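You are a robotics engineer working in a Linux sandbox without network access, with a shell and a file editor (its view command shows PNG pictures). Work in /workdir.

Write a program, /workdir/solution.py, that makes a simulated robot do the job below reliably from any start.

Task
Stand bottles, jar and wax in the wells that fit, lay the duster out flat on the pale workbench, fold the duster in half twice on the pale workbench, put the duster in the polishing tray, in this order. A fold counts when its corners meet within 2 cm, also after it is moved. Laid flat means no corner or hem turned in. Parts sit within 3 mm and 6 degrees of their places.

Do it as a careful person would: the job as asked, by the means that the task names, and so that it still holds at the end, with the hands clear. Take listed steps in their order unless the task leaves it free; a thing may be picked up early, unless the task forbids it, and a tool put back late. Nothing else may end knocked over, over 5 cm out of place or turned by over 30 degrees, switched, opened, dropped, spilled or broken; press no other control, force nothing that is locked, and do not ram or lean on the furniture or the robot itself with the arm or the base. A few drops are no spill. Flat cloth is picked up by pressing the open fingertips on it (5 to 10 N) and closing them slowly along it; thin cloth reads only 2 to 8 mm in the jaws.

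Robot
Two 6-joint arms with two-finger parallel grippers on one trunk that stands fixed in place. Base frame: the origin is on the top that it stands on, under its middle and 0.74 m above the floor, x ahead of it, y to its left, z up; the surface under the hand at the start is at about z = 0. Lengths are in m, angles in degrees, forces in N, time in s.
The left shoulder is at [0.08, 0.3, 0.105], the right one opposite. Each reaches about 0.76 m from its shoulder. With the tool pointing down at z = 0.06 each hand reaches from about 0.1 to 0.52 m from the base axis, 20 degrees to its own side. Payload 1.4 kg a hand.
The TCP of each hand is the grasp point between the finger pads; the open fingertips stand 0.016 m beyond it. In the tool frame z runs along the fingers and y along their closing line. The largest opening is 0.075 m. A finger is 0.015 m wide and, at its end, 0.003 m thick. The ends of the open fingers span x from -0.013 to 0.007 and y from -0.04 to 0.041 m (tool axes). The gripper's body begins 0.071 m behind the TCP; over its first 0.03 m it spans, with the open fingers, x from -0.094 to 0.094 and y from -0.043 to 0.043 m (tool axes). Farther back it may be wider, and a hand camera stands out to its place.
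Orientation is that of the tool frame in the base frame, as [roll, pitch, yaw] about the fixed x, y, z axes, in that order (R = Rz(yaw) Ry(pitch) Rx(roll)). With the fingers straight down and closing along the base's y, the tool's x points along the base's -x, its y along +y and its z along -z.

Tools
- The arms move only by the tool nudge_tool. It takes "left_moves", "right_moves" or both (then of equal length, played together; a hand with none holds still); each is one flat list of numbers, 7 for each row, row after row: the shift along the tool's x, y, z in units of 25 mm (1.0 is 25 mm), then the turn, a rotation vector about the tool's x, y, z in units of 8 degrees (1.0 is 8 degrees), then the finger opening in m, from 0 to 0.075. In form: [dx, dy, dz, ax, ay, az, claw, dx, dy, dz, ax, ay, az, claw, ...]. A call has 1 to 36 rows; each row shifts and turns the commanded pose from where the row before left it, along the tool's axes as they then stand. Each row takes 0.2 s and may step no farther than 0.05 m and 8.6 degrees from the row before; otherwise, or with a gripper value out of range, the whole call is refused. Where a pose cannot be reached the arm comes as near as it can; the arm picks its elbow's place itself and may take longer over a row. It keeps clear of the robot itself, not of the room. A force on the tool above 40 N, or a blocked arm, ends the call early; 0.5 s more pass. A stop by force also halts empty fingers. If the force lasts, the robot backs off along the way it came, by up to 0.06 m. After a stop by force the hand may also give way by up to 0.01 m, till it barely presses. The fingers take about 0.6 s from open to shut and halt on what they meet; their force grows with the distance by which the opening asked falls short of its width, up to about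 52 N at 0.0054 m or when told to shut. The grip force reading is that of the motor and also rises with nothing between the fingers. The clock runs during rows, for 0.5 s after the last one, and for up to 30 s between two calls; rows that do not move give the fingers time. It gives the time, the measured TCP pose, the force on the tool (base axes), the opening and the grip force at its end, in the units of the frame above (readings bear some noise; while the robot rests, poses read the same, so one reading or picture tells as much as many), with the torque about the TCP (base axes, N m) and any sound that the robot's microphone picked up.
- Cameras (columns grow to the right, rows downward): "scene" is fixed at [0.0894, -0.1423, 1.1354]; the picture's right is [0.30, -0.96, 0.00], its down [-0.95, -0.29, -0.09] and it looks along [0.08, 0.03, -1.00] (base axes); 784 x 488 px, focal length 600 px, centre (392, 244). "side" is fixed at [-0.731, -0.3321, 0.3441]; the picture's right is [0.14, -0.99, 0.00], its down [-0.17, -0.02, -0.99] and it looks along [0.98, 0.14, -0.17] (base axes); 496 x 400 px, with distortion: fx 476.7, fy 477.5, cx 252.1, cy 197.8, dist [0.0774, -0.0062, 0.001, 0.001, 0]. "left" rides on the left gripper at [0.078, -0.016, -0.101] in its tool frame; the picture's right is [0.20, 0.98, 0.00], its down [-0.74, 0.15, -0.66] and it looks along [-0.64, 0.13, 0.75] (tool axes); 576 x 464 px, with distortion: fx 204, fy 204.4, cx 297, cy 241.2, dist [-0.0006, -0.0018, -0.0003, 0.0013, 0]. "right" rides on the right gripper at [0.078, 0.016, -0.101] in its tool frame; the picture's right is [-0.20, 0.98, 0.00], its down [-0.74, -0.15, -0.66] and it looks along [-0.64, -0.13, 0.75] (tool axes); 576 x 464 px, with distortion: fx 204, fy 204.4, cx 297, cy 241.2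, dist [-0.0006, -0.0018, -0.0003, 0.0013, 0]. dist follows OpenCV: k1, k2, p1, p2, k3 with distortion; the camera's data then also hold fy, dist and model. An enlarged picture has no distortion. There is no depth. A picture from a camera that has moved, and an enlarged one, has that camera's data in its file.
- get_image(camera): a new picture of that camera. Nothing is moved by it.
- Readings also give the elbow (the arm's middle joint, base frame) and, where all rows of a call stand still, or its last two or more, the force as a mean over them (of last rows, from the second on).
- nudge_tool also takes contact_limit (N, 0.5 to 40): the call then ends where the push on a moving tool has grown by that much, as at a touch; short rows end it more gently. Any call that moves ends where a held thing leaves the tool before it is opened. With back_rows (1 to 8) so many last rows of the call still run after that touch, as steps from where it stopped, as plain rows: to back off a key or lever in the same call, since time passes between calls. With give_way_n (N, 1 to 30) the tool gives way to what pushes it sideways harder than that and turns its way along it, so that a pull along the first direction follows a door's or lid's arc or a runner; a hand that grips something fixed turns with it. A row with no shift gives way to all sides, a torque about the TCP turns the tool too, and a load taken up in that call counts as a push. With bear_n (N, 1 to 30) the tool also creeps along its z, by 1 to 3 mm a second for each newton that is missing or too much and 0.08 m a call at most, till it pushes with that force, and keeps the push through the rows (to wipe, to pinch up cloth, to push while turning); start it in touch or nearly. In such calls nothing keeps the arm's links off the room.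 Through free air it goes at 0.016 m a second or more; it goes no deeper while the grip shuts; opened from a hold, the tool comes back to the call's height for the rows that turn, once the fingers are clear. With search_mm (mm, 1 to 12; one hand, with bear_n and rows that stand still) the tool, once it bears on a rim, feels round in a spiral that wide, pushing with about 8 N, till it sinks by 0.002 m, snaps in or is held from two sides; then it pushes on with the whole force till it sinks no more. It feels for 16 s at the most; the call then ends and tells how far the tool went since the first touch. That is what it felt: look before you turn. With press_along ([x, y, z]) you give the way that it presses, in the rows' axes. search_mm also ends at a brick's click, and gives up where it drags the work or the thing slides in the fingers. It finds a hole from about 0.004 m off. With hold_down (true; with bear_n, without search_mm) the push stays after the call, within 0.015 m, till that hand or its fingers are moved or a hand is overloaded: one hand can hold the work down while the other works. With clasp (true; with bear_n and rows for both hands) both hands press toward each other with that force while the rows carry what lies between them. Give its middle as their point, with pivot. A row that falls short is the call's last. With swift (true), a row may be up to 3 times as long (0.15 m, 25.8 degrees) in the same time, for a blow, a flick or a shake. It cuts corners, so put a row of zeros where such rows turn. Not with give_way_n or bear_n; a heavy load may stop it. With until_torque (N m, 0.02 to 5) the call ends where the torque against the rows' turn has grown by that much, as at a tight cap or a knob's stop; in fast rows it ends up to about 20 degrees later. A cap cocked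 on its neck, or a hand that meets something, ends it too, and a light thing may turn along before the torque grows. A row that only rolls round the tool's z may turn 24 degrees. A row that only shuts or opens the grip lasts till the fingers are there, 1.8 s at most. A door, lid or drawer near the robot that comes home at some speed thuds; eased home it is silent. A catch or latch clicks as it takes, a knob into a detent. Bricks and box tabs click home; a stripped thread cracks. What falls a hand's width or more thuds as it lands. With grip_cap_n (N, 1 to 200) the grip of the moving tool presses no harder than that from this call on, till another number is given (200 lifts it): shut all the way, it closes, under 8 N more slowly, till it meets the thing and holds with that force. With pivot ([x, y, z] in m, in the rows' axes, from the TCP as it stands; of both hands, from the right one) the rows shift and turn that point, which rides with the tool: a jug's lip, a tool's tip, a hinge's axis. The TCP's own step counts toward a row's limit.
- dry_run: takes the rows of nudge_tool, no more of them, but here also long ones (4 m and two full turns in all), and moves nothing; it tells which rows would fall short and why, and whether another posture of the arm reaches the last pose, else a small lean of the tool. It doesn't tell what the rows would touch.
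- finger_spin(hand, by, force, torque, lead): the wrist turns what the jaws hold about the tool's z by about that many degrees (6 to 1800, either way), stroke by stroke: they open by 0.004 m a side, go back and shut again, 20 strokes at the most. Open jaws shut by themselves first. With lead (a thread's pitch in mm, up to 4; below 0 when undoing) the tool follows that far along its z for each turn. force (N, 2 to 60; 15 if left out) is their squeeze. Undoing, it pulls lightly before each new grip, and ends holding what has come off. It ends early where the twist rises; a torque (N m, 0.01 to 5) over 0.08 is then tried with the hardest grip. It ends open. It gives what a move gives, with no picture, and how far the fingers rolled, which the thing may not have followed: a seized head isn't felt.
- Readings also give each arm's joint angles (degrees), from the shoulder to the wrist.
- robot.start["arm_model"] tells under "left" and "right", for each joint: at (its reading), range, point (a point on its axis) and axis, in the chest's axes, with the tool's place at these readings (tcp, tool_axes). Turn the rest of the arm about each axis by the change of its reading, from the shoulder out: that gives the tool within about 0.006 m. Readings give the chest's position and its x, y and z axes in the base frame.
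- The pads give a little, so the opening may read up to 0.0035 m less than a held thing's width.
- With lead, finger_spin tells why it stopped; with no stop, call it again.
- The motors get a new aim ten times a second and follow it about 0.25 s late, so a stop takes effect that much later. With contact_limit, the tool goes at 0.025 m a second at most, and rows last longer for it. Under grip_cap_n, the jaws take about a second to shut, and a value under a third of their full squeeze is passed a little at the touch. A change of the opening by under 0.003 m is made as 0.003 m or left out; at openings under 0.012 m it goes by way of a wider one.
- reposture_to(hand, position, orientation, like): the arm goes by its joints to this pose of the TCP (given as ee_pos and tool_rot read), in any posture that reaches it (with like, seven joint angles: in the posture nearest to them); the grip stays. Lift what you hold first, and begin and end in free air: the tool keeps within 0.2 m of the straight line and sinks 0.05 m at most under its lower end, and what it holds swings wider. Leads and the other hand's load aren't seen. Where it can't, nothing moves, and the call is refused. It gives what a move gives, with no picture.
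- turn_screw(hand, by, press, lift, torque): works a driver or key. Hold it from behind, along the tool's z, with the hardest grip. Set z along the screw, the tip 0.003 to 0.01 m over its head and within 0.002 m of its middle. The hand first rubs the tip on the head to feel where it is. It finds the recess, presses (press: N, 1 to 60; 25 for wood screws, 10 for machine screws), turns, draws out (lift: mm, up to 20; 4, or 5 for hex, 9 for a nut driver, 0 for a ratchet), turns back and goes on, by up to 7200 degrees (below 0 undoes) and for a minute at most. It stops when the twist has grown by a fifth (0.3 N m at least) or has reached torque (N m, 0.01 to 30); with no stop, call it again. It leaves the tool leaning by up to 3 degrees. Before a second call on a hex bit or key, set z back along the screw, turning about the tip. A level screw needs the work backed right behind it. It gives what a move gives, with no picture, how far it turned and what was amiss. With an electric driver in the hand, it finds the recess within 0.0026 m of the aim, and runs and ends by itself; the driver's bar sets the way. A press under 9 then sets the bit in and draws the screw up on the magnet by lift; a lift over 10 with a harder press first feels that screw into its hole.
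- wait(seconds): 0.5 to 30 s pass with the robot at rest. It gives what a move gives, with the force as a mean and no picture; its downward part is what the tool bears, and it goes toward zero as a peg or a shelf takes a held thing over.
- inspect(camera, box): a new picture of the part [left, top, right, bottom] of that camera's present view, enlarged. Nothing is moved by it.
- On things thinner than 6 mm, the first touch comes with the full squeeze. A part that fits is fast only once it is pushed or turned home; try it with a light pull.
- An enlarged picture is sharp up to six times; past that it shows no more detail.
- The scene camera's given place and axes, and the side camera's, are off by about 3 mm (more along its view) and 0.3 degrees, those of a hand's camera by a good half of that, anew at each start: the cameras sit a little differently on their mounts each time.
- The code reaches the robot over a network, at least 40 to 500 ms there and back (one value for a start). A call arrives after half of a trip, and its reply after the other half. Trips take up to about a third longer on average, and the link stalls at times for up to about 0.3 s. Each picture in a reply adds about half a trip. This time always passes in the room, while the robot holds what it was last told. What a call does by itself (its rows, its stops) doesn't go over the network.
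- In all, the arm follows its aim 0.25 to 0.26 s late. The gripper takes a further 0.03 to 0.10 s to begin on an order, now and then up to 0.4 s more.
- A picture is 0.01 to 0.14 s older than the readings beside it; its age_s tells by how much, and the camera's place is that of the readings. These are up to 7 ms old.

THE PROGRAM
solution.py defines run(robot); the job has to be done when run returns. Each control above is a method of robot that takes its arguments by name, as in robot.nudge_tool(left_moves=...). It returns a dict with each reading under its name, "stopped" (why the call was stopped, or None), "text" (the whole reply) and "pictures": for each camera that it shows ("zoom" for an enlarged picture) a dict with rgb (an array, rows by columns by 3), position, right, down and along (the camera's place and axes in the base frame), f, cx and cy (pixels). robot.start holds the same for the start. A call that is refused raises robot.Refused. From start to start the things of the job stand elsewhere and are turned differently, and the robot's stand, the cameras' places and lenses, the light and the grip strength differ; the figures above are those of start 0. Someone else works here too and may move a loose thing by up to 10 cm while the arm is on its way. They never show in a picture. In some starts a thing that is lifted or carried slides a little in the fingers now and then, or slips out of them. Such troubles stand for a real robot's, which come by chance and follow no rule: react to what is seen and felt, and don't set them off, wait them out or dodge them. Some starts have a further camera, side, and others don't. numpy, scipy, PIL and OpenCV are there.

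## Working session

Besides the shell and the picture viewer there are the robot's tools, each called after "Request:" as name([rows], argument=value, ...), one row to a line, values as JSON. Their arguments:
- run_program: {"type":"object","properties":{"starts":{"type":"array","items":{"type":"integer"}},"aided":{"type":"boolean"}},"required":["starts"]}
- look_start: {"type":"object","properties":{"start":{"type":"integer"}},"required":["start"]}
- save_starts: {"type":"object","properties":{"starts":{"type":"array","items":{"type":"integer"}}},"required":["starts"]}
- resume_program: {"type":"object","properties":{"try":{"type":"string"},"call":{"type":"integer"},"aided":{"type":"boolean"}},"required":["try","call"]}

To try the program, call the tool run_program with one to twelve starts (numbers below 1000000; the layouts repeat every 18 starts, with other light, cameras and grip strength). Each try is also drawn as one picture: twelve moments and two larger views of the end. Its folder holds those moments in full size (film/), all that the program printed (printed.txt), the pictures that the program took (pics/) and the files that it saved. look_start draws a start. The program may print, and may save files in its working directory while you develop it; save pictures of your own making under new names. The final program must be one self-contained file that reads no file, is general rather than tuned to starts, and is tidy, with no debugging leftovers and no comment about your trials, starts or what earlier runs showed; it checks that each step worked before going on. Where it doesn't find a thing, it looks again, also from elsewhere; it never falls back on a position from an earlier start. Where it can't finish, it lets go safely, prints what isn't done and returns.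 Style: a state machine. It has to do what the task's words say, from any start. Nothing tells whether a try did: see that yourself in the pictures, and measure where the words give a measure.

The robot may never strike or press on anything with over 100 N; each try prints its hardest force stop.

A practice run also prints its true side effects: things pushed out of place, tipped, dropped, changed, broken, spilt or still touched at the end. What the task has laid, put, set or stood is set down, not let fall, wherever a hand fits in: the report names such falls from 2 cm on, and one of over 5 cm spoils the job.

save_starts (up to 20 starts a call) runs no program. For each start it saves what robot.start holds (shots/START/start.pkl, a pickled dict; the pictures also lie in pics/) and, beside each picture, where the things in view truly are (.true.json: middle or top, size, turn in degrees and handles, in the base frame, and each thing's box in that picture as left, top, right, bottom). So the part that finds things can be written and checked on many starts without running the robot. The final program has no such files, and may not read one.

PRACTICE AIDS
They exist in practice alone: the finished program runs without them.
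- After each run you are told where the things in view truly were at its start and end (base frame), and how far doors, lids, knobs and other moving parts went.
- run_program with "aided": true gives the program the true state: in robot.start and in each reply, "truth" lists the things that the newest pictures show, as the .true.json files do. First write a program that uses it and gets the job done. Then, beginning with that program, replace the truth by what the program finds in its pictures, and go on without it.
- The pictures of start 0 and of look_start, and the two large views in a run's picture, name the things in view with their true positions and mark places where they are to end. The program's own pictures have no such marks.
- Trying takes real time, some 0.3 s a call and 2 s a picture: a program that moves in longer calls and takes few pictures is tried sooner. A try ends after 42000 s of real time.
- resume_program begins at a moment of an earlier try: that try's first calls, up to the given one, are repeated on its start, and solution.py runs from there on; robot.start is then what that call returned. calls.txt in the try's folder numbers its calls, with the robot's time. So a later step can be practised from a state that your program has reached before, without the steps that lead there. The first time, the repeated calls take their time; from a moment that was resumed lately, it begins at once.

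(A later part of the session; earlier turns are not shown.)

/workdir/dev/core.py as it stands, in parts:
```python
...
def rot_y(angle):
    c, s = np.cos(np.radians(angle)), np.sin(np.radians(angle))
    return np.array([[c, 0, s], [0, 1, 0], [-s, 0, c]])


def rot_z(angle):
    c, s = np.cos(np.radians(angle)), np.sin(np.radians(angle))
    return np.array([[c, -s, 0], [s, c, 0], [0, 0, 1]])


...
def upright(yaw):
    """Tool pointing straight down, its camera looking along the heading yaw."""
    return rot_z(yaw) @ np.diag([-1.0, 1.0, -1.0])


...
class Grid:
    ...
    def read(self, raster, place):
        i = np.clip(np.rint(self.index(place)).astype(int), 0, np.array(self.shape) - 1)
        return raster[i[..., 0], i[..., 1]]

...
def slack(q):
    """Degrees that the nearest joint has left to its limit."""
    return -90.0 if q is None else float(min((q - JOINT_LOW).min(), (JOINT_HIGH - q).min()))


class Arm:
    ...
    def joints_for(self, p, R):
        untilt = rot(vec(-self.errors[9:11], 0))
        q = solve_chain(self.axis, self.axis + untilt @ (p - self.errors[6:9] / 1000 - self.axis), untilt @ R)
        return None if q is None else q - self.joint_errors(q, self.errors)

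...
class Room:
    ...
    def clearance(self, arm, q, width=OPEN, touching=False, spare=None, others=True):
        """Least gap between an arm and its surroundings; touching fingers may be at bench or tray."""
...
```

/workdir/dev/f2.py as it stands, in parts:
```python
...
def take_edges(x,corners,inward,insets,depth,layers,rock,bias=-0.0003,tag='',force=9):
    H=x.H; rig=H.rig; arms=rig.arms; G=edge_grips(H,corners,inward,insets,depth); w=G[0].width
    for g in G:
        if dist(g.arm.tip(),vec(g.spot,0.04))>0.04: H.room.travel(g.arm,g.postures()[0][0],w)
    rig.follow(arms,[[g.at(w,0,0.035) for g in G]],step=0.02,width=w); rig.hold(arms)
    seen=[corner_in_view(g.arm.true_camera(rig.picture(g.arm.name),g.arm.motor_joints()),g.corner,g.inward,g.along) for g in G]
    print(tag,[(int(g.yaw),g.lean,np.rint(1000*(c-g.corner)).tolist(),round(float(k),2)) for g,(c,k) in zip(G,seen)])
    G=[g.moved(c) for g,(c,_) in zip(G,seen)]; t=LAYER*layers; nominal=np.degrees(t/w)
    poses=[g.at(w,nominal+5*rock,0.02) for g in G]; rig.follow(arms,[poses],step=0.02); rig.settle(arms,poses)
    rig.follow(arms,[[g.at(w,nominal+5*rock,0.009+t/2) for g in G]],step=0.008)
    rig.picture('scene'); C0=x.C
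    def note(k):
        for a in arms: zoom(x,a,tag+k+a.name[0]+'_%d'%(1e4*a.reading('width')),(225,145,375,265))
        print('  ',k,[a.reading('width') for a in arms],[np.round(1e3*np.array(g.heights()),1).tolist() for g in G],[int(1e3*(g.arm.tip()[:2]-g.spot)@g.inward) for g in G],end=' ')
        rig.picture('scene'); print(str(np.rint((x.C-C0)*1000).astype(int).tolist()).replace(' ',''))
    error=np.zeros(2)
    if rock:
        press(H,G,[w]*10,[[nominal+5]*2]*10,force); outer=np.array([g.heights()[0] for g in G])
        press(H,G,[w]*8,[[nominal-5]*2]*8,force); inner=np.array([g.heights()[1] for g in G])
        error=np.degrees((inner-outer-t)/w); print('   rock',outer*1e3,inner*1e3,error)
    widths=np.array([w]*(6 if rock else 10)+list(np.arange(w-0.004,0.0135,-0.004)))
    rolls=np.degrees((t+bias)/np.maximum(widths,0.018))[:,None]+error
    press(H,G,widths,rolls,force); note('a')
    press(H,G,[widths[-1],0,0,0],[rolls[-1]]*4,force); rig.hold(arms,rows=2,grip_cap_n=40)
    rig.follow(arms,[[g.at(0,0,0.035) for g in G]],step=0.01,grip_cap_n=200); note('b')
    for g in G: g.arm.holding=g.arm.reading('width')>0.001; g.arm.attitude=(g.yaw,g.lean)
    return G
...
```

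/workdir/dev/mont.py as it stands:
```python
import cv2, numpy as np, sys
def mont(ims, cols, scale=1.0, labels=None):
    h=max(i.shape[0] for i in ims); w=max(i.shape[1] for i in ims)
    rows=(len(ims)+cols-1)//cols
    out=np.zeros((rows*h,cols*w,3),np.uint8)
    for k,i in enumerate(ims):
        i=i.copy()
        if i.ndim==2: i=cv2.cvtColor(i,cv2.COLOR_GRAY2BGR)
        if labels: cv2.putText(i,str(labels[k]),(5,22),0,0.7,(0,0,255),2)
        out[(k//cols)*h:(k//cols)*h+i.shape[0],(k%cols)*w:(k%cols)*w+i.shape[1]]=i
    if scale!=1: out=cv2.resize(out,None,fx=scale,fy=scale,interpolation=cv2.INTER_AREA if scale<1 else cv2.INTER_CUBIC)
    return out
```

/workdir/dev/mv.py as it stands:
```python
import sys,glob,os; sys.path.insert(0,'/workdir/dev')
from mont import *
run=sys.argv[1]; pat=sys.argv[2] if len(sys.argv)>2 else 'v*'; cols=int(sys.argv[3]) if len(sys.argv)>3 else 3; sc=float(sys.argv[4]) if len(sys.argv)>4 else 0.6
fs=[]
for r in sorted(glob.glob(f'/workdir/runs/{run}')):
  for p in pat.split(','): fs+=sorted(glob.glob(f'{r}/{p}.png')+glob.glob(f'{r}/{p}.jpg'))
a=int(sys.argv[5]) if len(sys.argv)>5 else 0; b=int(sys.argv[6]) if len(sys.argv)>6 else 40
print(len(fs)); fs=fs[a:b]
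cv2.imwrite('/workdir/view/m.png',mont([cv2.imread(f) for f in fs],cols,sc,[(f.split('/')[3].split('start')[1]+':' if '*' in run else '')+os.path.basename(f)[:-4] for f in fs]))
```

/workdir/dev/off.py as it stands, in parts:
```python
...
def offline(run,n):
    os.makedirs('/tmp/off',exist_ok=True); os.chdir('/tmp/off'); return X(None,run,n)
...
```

```bash
cd /workdir; python3 - <<'EOF'
s=open('dev/f2.py').read()
s=s.replace("[[nominal-5]*2]*8,force)","[[nominal+r]*2 for r in(2,-2,-5,-5,-5,-5,-5,-5)],force)")
s=s.replace("[:,None]+error\n","[:,None]+error\n    if rock: rolls[0]=(rolls[0]+nominal-5)/2\n")
s=s.replace("error=np.degrees((inner-outer-t)/w); print('   rock',outer*1e3,inner*1e3,error)","error=np.degrees((inner-outer-t)/w); print('   rock',outer*1e3,inner*1e3,error); error=np.clip(error,-4,4)")
open('dev/f2.py','w').write(s)
EOF
python3 dev/off.py 2>&1 | tail -40
```

```text
971 0 [[499,-13,1],[243,238,1],[244,239,7],[495,-7,1]] 0.52 0.50 
push [(-134, 0), (45, 8)]
981 1 [[499,-13,1],[243,238,1],[244,239,7],[495,-7,1]] 0.52 0.50 
[358, 358, 7, 6, 351, 351]
CK 981  t=1735
t0 [(-93, 25, [0.0, 0.0], 1.0), (86, 25, [0.0, 0.0], 1.0)]
   rock [7.368 7.395] [9.146 9.187] [-0.034 -0.012]
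   a [np.float64(0.017), np.float64(0.017)] [[9.1, 10.5], [9.2, 10.6]] [10, 9] [[0,0,0],[0,0,0],[0,0,0],[0,0,0]]
   b [0.0019, 0.0019] [[35.0, 35.0], [35.0, 35.0]] [18, 18] [[0,0,0],[0,0,0],[0,0,0],[0,0,0]]
t1 [(-93, 25, [0.0, 0.0], 1.0), (86, 25, [0.0, 0.0], 1.0)]
   a [np.float64(0.015), np.float64(0.015)] [[9.2, 10.5], [9.3, 10.5]] [8, 7] [[0,0,0],[0,0,0],[0,0,0],[0,0,0]]
   b [0.0019, 0.0019] [[35.0, 35.0], [35.0, 35.0]] [15, 15] [[0,0,0],[0,0,0],[0,0,0],[0,0,0]]
t2 [(-93, 25, [0.0, 0.0], 1.0), (86, 25, [0.0, 0.0], 1.0)]
   rock [7.631 7.657] [9.409 9.449] [-0.042 -0.014]
   a [np.float64(0.015), np.float64(0.015)] [[9.2, 10.5], [9.3, 10.5]] [8, 7] [[0,0,0],[0,0,0],[0,0,0],[0,0,0]]
   b [0.0019, 0.0019] [[35.0, 35.0], [35.0, 35.0]] [15, 15] [[0,0,0],[0,0,0],[0,0,0],[0,0,0]]
CK 1047  t=1735
over [186. 112.  40.] [[499,-13,1],[243,238,1],[244,239,7],[495,-7,1]]
near [[0.0, 0.0], [0.0, 0.0]]
1059 2 [[499,-13,1],[243,238,1],[244,239,7],[495,-7,1]] 0.52 0.50 
[358, 358, 7, 6, 351, 351]
CK 1059  t=1735
p [(-93, 30, [0.0, 0.0], 1.0), (86, 25, [0.0, 0.0], 1.0)]
   rock [7.454 7.49 ] [11.013 11.069] [-0.067 -0.035]
   a [np.float64(0.015000000000000003), np.float64(0.015000000000000003)] [[9.4, 12.1], [9.4, 12.2]] [9, 9] [[0,0,0],[0,0,0],[0,0,0],[0,0,0]]
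   b [0.0019, 0.0019] [[35.0, 35.0], [35.0, 35.0]] [17, 17] [[0,0,0],[0,0,0],[0,0,0],[0,0,0]]
CK 1081  t=1735
hang [279.  31. 200.] [[499,-13,1],[243,238,1],[244,239,7],[495,-7,1]]
1091 3 [[499,-13,1],[243,238,1],[244,239,7],[495,-7,1]] 0.52 0.50 
[358, 358, 7, 6, 351, 351]
```

Request:
resume_program(try="066_start9", call=970, aided=true)

```text
start 9: the program ran to its end; ended at 1854 s after 96 calls; force stops 0; side effects: pk cloth is still touched; picture: runs/078_start9/film.png
truly, at the start (base frame, m): polishing tray middle [0.243, -0.012, 0.014], turned 29.0 degrees; shellac bottle middle [0.284, 0.028, 0.054], turned 29.0 degrees; oil bottle middle [0.244, -0.119, 0.046], turned 29.0 degrees; pumice jar middle [0.323, -0.065, 0.034], turned 29.0 degrees; wax stick middle [0.201, -0.029, 0.044], turned 29.0 degrees; duster middle [0.294, 0.571, 0.017], its own corners [[0.241, 0.458, 0.001], [0.215, 0.587, 0.001], [0.411, 0.645, 0.001], [0.406, 0.59, 0.001]], 27% lying open; pale workbench top [0.16, 0.345, 0.0], turned -90.0 degrees; polishing tray top [0.26, -0.043, 0.006], turned 29.0 degrees
truly, at the end (base frame, m): polishing tray middle [0.274, -0.292, 0.014], turned 89.0 degrees; shellac bottle middle [0.259, -0.237, 0.054], turned 89.0 degrees; oil bottle middle [0.368, -0.343, 0.046], turned 89.0 degrees; pumice jar middle [0.359, -0.248, 0.034], turned 89.0 degrees; wax stick middle [0.268, -0.337, 0.044], turned 89.0 degrees; duster middle [0.305, 0.041, 0.005], its own corners [[0.453, 0.092, 0.022], [0.14, 0.142, 0.001], [0.142, 0.141, 0.006], [0.452, 0.108, 0.021]], 46% lying open; pale workbench top [0.16, 0.345, 0.0], turned -90.0 degrees; polishing tray top [0.31, -0.292, 0.006], turned 89.0 degrees
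971 0 [[499,-13,1],[243,238,1],[244,239,7],[495,-7,1]] 0.52 0.50 
push [(-134, 0), (45, 8)]
984 1 [[487,105,1],[136,150,1],[136,150,5],[480,107,1]] 0.5 0.48 
[353, 353, 7, 4, 346, 346]
CK 984  t=1768
t0 [(-94, 15, [2.0, -4.0], 0.38), (85, 35, [0.0, -7.0], 0.32)]
   rock [2.235 0.03 ] [3.218 1.325] [-1.266 -0.783]
   !1000 stopped in row 11 (left hand): the held thing left the tool; the commanded pose is now the measured one
   a [0.0154, 0.015] [[3.6, 4.2], [1.3, 2.1]] [5, 7] [[-5,-2,-1],[4,-4,0],[4,-5,1],[0,-3,0]]
   b [0.001, 0.0019] [[28.2, 28.2], [28.2, 28.3]] [27, 24] [[-1,-11,0],[5,-6,0],[6,-7,1],[-18,-22,27]]
t1 [(-94, 15, [-5.0, 12.0], 0.34), (85, 35, [-7.0, 26.0], 0.23)]
   !1028 stopped in row 14 (left hand): the held thing left the tool; the commanded pose is now the measured one
   a [0.0141, 0.0134] [[3.0, 3.8], [2.3, 3.2]] [3, 3] [[-6,-1,0],[-1,-2,0],[0,-2,0],[5,1,4]]
   b [0.0006, 0.0026] [[28.0, 28.0], [24.8, 24.9]] [27, 25] [[0,-11,0],[-1,-2,0],[-1,-2,0],[-28,-7,36]]
t2 [(-94, 30, [4.0, -7.0], 0.22), (85, 30, [1.0, -1.0], 0.36)]
   rock [ 4.808 -0.115] [5.717 1.342] [-1.647 -0.634]
   a [0.0138, 0.0138] [[4.4, 5.0], [-0.2, 0.6]] [5, 5] [[-7,-6,-1],[0,0,0],[0,0,0],[5,-1,0]]
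   b [0.0003, 0.0026] [[26.4, 26.4], [24.2, 24.2]] [22, 21] [[-29,-4,21],[0,0,0],[1,0,0],[-15,-3,16]]
CK 1066  t=1853
```

```bash
cd /workdir; python3 dev/mv.py 078_start9 'z*' 4 0.9; cp view/m.png view/m1.png; python3 dev/mv.py 078_start9 'o*,v*_left,v*_right' 4 0.7
```

```text
12
8
```

View /workdir/view/m1.png

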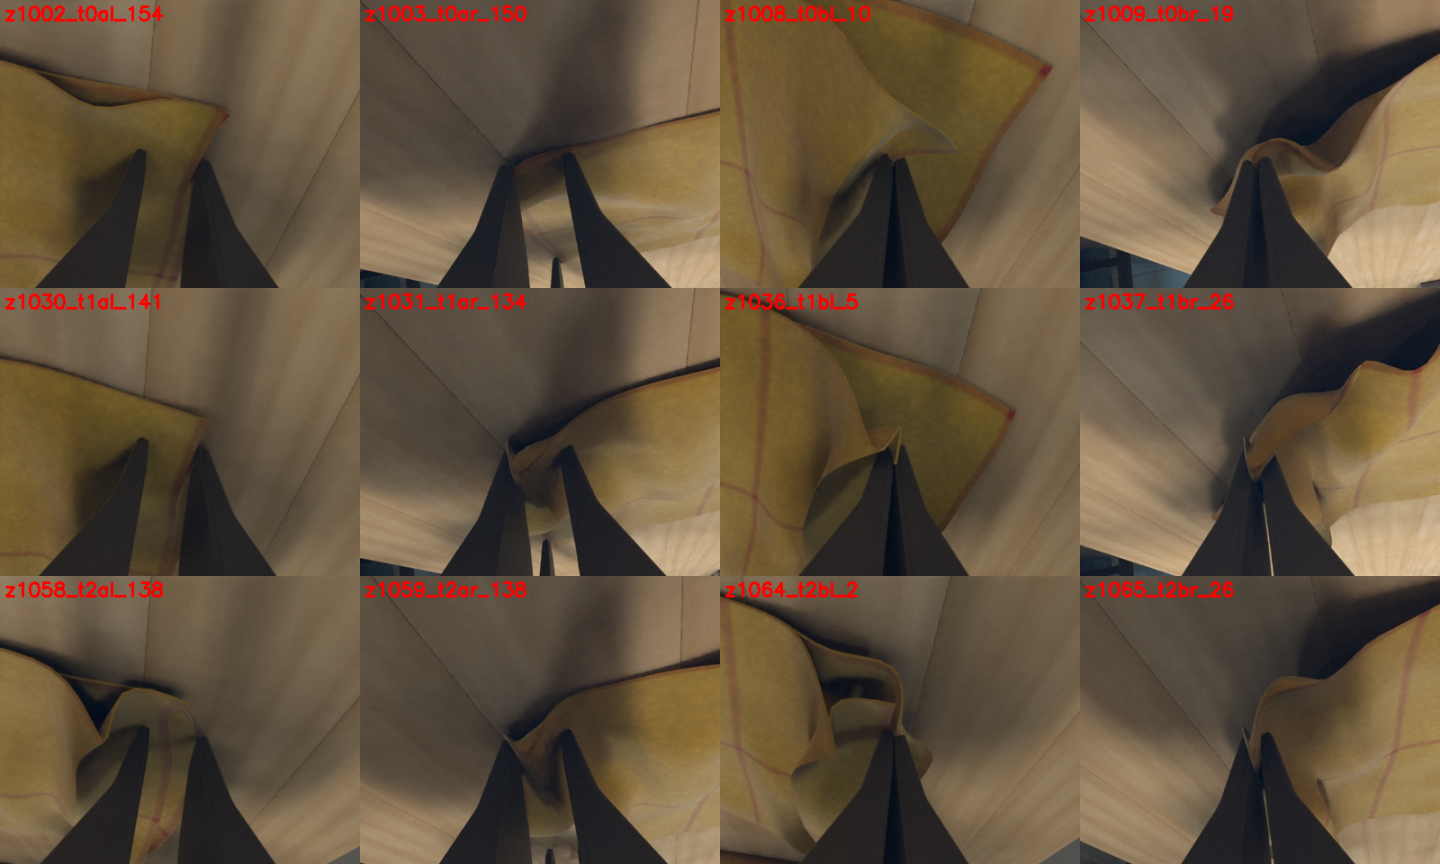

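View /workdir/view/m.png

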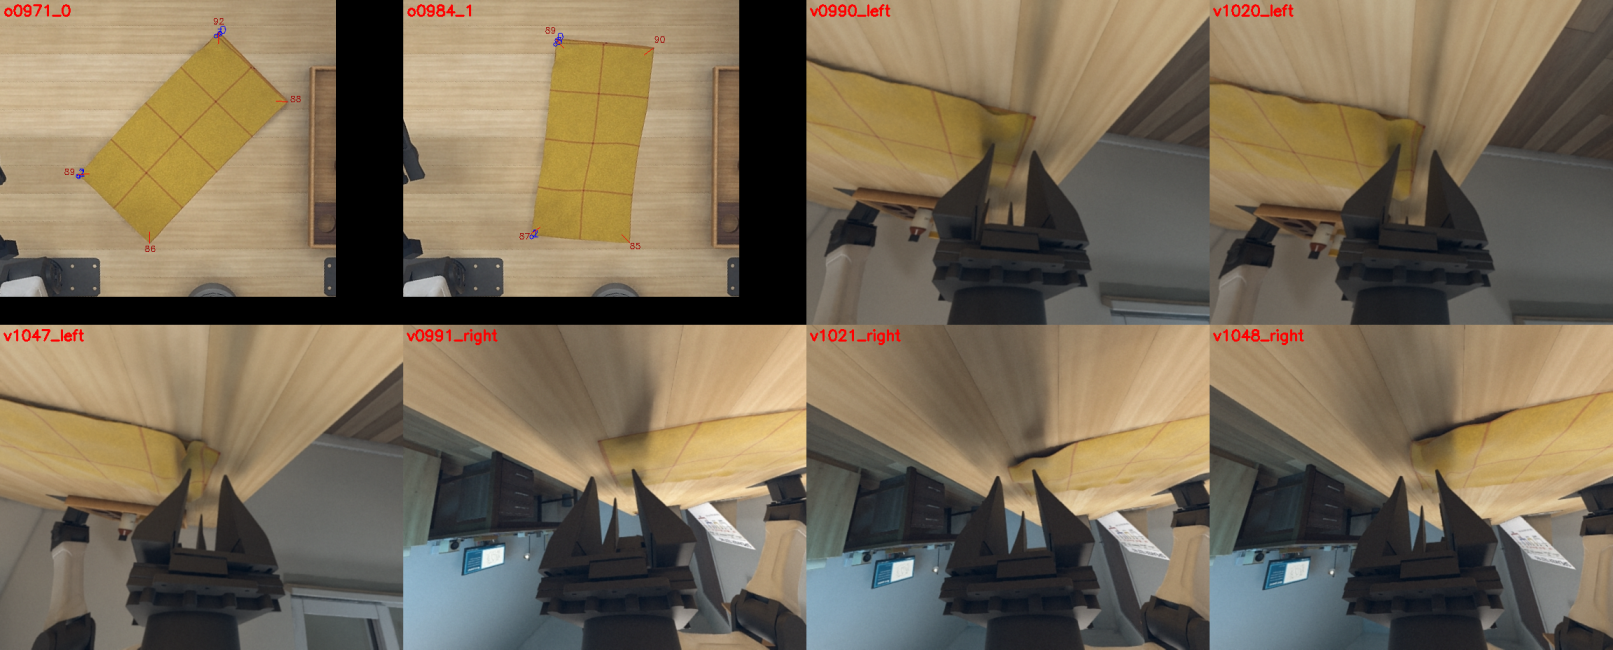

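```bash
cd /workdir; python3 - <<'EOF'
import cv2,numpy as np
a=[cv2.imread(f'runs/078_start9/{f}.png') for f in('v1036_leftz','v1064_leftz','v1009_rightz','v1037_rightz')]
print(a[0].shape)
a=[cv2.resize(np.clip(i*1.5,0,255).astype(np.uint8),(750,600)) for i in a]
cv2.imwrite('view/m.png',np.vstack([np.hstack(a[:2]),np.hstack(a[2:])]))
EOF
```

```text
(461, 576, 3)
```

View /workdir/view/m.png

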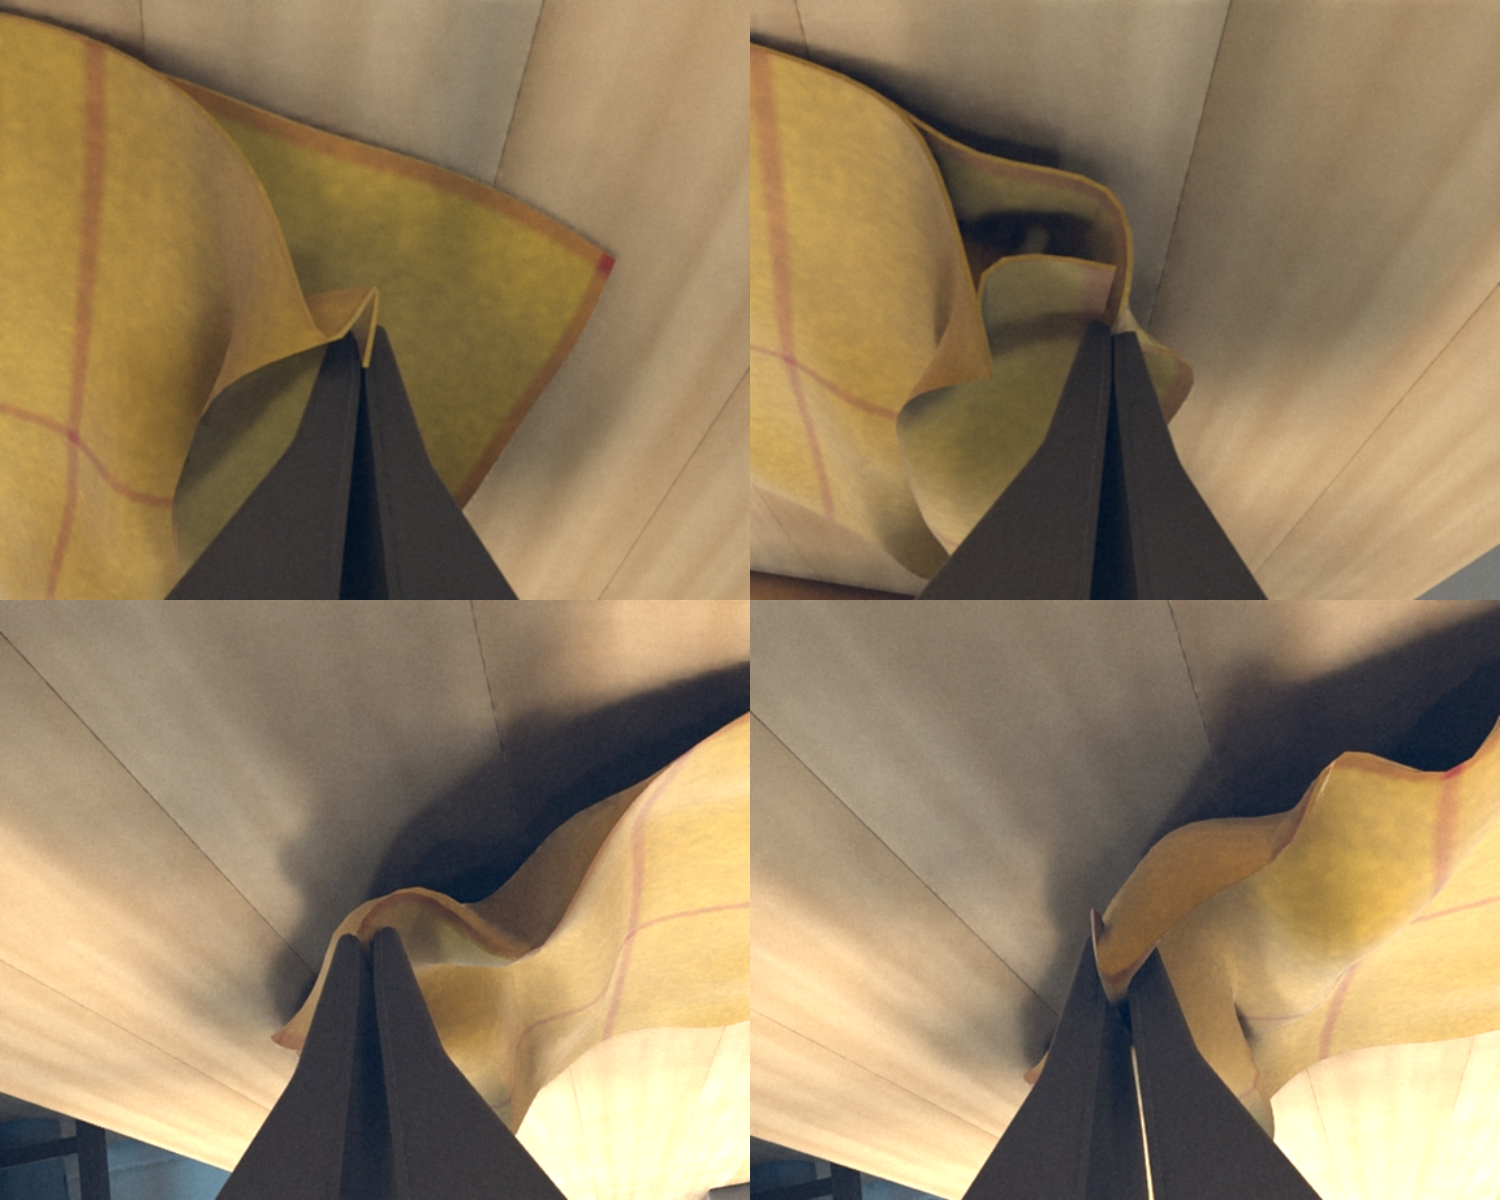

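```bash
cd /workdir
cat > /tmp/s3.py <<'EOF'
import sys; sys.path.insert(0,'/workdir/dev')
from off import *
x=offline('078_start9',984); H=x.H; a=x.L
def spat(place,psi,tilt,flip,w):
    R=rot_z(psi)@rot_y(-tilt)@upright(90*flip); low=R[:,1]*np.sign(-R[2,1])
    return vec(place,0.002)-R@FINGERTIP-low*(w/2+0.002),R
for tilt in(45,58):
  print('tilt',tilt)
  for X in(0.48,0.42,0.36,0.3,0.24,0.18,0.14):
    row=[]
    for Y in(0.24,0.17,0.10,0.03,-0.05,-0.12):
        s=''
        for psi in range(-180,180,15):
            ok=0
            for f in(1,-1):
                q=a.joints_for(*spat(vec(X,Y),psi,tilt,f,0.04))
                if slack(q)>4 and x.room.clearance(a,q,0.04,touching=True,others=False)>-0.004: ok+=1+(f<0)
            s+='.+-#'[ok] if ok or psi%90 else '|'
        row.append(s)
    print('%.2f'%X,'  '.join(row))
EOF
python3 /tmp/s3.py
```

```text
tilt 45
0.48 |.....++++####----|.....  |.....++++###----.|.....  |....++++###----..|.....  |....++++###---...|.....  |.....++####--....|.....  |.....++###--.....|.....
0.42 |....+++++####----|.....  |....+++++###----.|.....  |....++++###----..|.....  |...++++####----..|.....  |....+++###---....|.....  |....+++###--.....|.....
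0.36 |....+++++###------.....  |...+++++####-----|.....  |...+++++###-----.|.....  |...++++###-----..|.....  |...++++###----...|.....  |...+++####--.....|.....
0.30 |...+++++++.-------.....  |..+++++++#-------|.....  |..+++++###------.|.....  |..+++++###-----..|.....  |..++++###-----...|.....  |..++++###---.....|.....
0.24 |..+++++++..|-------....  |.+++++++..-------|.....  |.+++++++--------.|.....  |.+++++###-----...|.....  |.+++++###----....|.....  |..+++####---.....|.....
0.18 |+#++.|.....|...--#-....  |+++++++...-|.----|.....  |+++++++.-..|.--..|.....  |++++++##+..|.-...|.....  |+++++##+...|.....|.....  |.++++##+...|.....|.....
0.14 +#++..|.....|..---#--..+  #++...+.....|...-.|.....  +++++++..-..|.....|.....  ++++++##....|.....|.....  |+++++-.....|.....|.....  |+++++#++...|.....|.....
tilt 58
0.48 |.....++++####---.|.....  |.....++++###----.|.....  |.....+++####---..|.....  |....+++####---...|.....  |....+++####--....|.....  |.....++###.|.....|.....
0.42 |.....++++####----|.....  |....++++####----.|.....  |....++++###----..|.....  |....+++####---...|.....  |....+++###---....|.....  |....++####.|.....|.....
0.36 |.....+++++.|-----|.....  |....+++++.------.|.....  |...+++++###----..|.....  |...++++###----...|.....  |...+++####---....|.....  |...+++####.|.....|.....
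0.30 |....+++++..|-----|.....  |...+++++...-----.|.....  |...+++++..-----..|.....  |..+++++###----...|.....  |..++++####---....|.....  |..++++###-.|.....|.....
0.24 |....++++...|..---|.....  |...++++....-----.|.....  |..+++++...----...|.....  |..+++++.--.|--...|.....  |..++++###..|-....|.....  |..+++####..|.....|.....
0.18 |...#+|.....|..---|.....  |..++.|.....|..-..|.....  |.+++++.....|.....|.....  |.+++++.....|.....|.....  |.++++##+...|.....|.....  |.++++##+...|.....|.....
0.14 |..++.|.....|...-.|.....  |.++..|.....|.....|.....  |+++++|.....|.....|.....  |+++++|.....|.....|.....  |.++++#.....|.....|.....  |.+++##++...|.....|.....
```

```bash
cd /workdir; cat runs/063_start9/solution.py; grep -v "^truly" runs/063_start9/printed.txt | head -30; cat runs/062_start9/solution.py; python3 dev/mv.py 063_start9 'o*' 4 0.9
```

```text
import sys; sys.path.insert(0,'/workdir/dev')
from ex import *
def run(robot):
    x=X(robot,'062_start9',943); H=x.H; x.show=0; x.look('0')
    q=x.quad(); m=[(q[0]+q[1])/2,(q[2]+q[3])/2]; turn=wrap(heading(m[0]-m[1])-90)
    P=H.together(*[list(H.pinches(a,p-a.side*0.015*toward(turn+90),turn-a.side*90,0.05)) for a,p in zip(x.A,m)])
    pair=Pair(P,turn,0.03)
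    if not x.both(pair): x.look('fail'); return
    mid=(P[0].spot+P[1].spot)/2; span=pair.span+0.008
    at=lambda a,z: bar(vec(a,0.03),z,span,(-90,90))
    H.carry(x.A,[bar(mid,0.19,span,(-90,90),turn)],0.02); x.say('hang'); x.ck()
    H.carry(x.A,[at(*s) for s in((0.59,0.19),(0.60,0.1),(0.5,0.05),(0.33,0.03),(0.25,0.008))],0.03)
    H.let_go(x.A,0.02); x.look('fold1'); print(x.gaps(),x.rec.truth['duster']['top_z']); x.ck()
    q=x.quad(); c=q.mean(0); turn=wrap(heading(q[0]+q[1]-q[2]-q[3])-90); a=x.far
    p=next(H.pinches(a,c,turn,0.06)); print(H.take(p),a.reading('width')); x.ck()
    H.carry([a],[[vec(c,0.19,turn)]],0.02); x.say('hang'); x.rig.picture(a.name); x.ck()
    H.carry([a],[[vec(c[0],y,z,0)] for y,z in((0.16,0.175),(0.06,0.135),(-0.01,0.08),(-0.07,0.025),(-0.11,0.008))],0.03)
    H.let_go([a],0.025); x.look('fold2'); print(x.gaps(),x.rec.truth['duster']['top_z']); x.ck()
944 0 [[129,-147,1],[137,208,10],[491,204,5],[487,-146,1]] 1.0 0.99 
  take l [0.317 0.193] -91 0 0.0019  take r [ 0.311 -0.128] 88 0 0.0019
hang [318. 195. 186.] [[297,-150,31],[296,201,30],[321,206,28],[300,-136,39]]
CK 962  t=1716
968 fold1 [[409,-153,1],[411,206,1],[411,205,6],[410,-145,1]] 0.5 0.50 
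[359, 358, 8, 5, 351, 350] 0.011
CK 968  t=1732
True 0.0026
CK 977  t=1750
hang [293. 342. 194.] [[356,5,2],[344,43,2],[366,40,15],[370,-3,29]]
CK 980  t=1753
985 fold2 [[352,69,1],[350,80,1],[381,65,8],[370,50,1]] 0.27 0.25 
[11, 30, 26, 35, 36, 19] 0.03
CK 985  t=1768
import sys; sys.path.insert(0,'/workdir/dev')
from ex import *
def run(robot):
    x=X(robot,'060_start9',863); H=x.H; x.show=0; y0=-90; edge=0.55
    for k in range(3):
        sp=dist(x.L.tip(),x.R.tip())+0.006
        at=lambda a,z: bar(vec(a,0.03),z,sp,(-90,90))
        P=x.corner_pinches([vec(0.145,0.03+k*(sp/2+0.013)) for k in (1,-1)],-1,0,y0); xe=P[0].end[0]
        H.carry(x.A,[at(*q) for q in((edge+0.06,0.35),(edge+0.07,0.2),(edge-0.05,0.1),(edge-0.15,0.06),(xe+0.07,0.045))],0.03)
        def tilted(p,dx,z,t): R=rot_y(t)@p.R; return vec(p.end+[dx,0],z)-R@FINGERTIP,R
        x.rig.follow(x.A,[[tilted(p,*q) for p in P] for q in((0.022,0.035,28),(0.012,0.01,28),(0,0.007,0))],step=0.01,turn=5)
        x.look('laid',False)
        for p in P: H.undo(p)
        x.say('open')
        x.rig.follow(x.A,[[(a.aimed()[0]+[-0.015,a.side*0.008,0],a.aimed()[1]) for a in x.A]],step=0.005,bear_n=5)
        x.rig.follow(x.A,[[(a.aimed()[0]+0.04*UP,a.aimed()[1]) for a in x.A]],step=0.015)
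        x.look('flat'); x.ck()
        if k==2: break
        pair=x.corners(-1,y0)
        if not x.both(pair): x.look('fail'); return
        H.carry(x.A,pair.lift); pair.span=0.35; H.carry(x.A,[pair.at(0.43,0.42)]); print(dist(x.L.tip(),x.R.tip())); x.say('taut'); x.ck()
3
```

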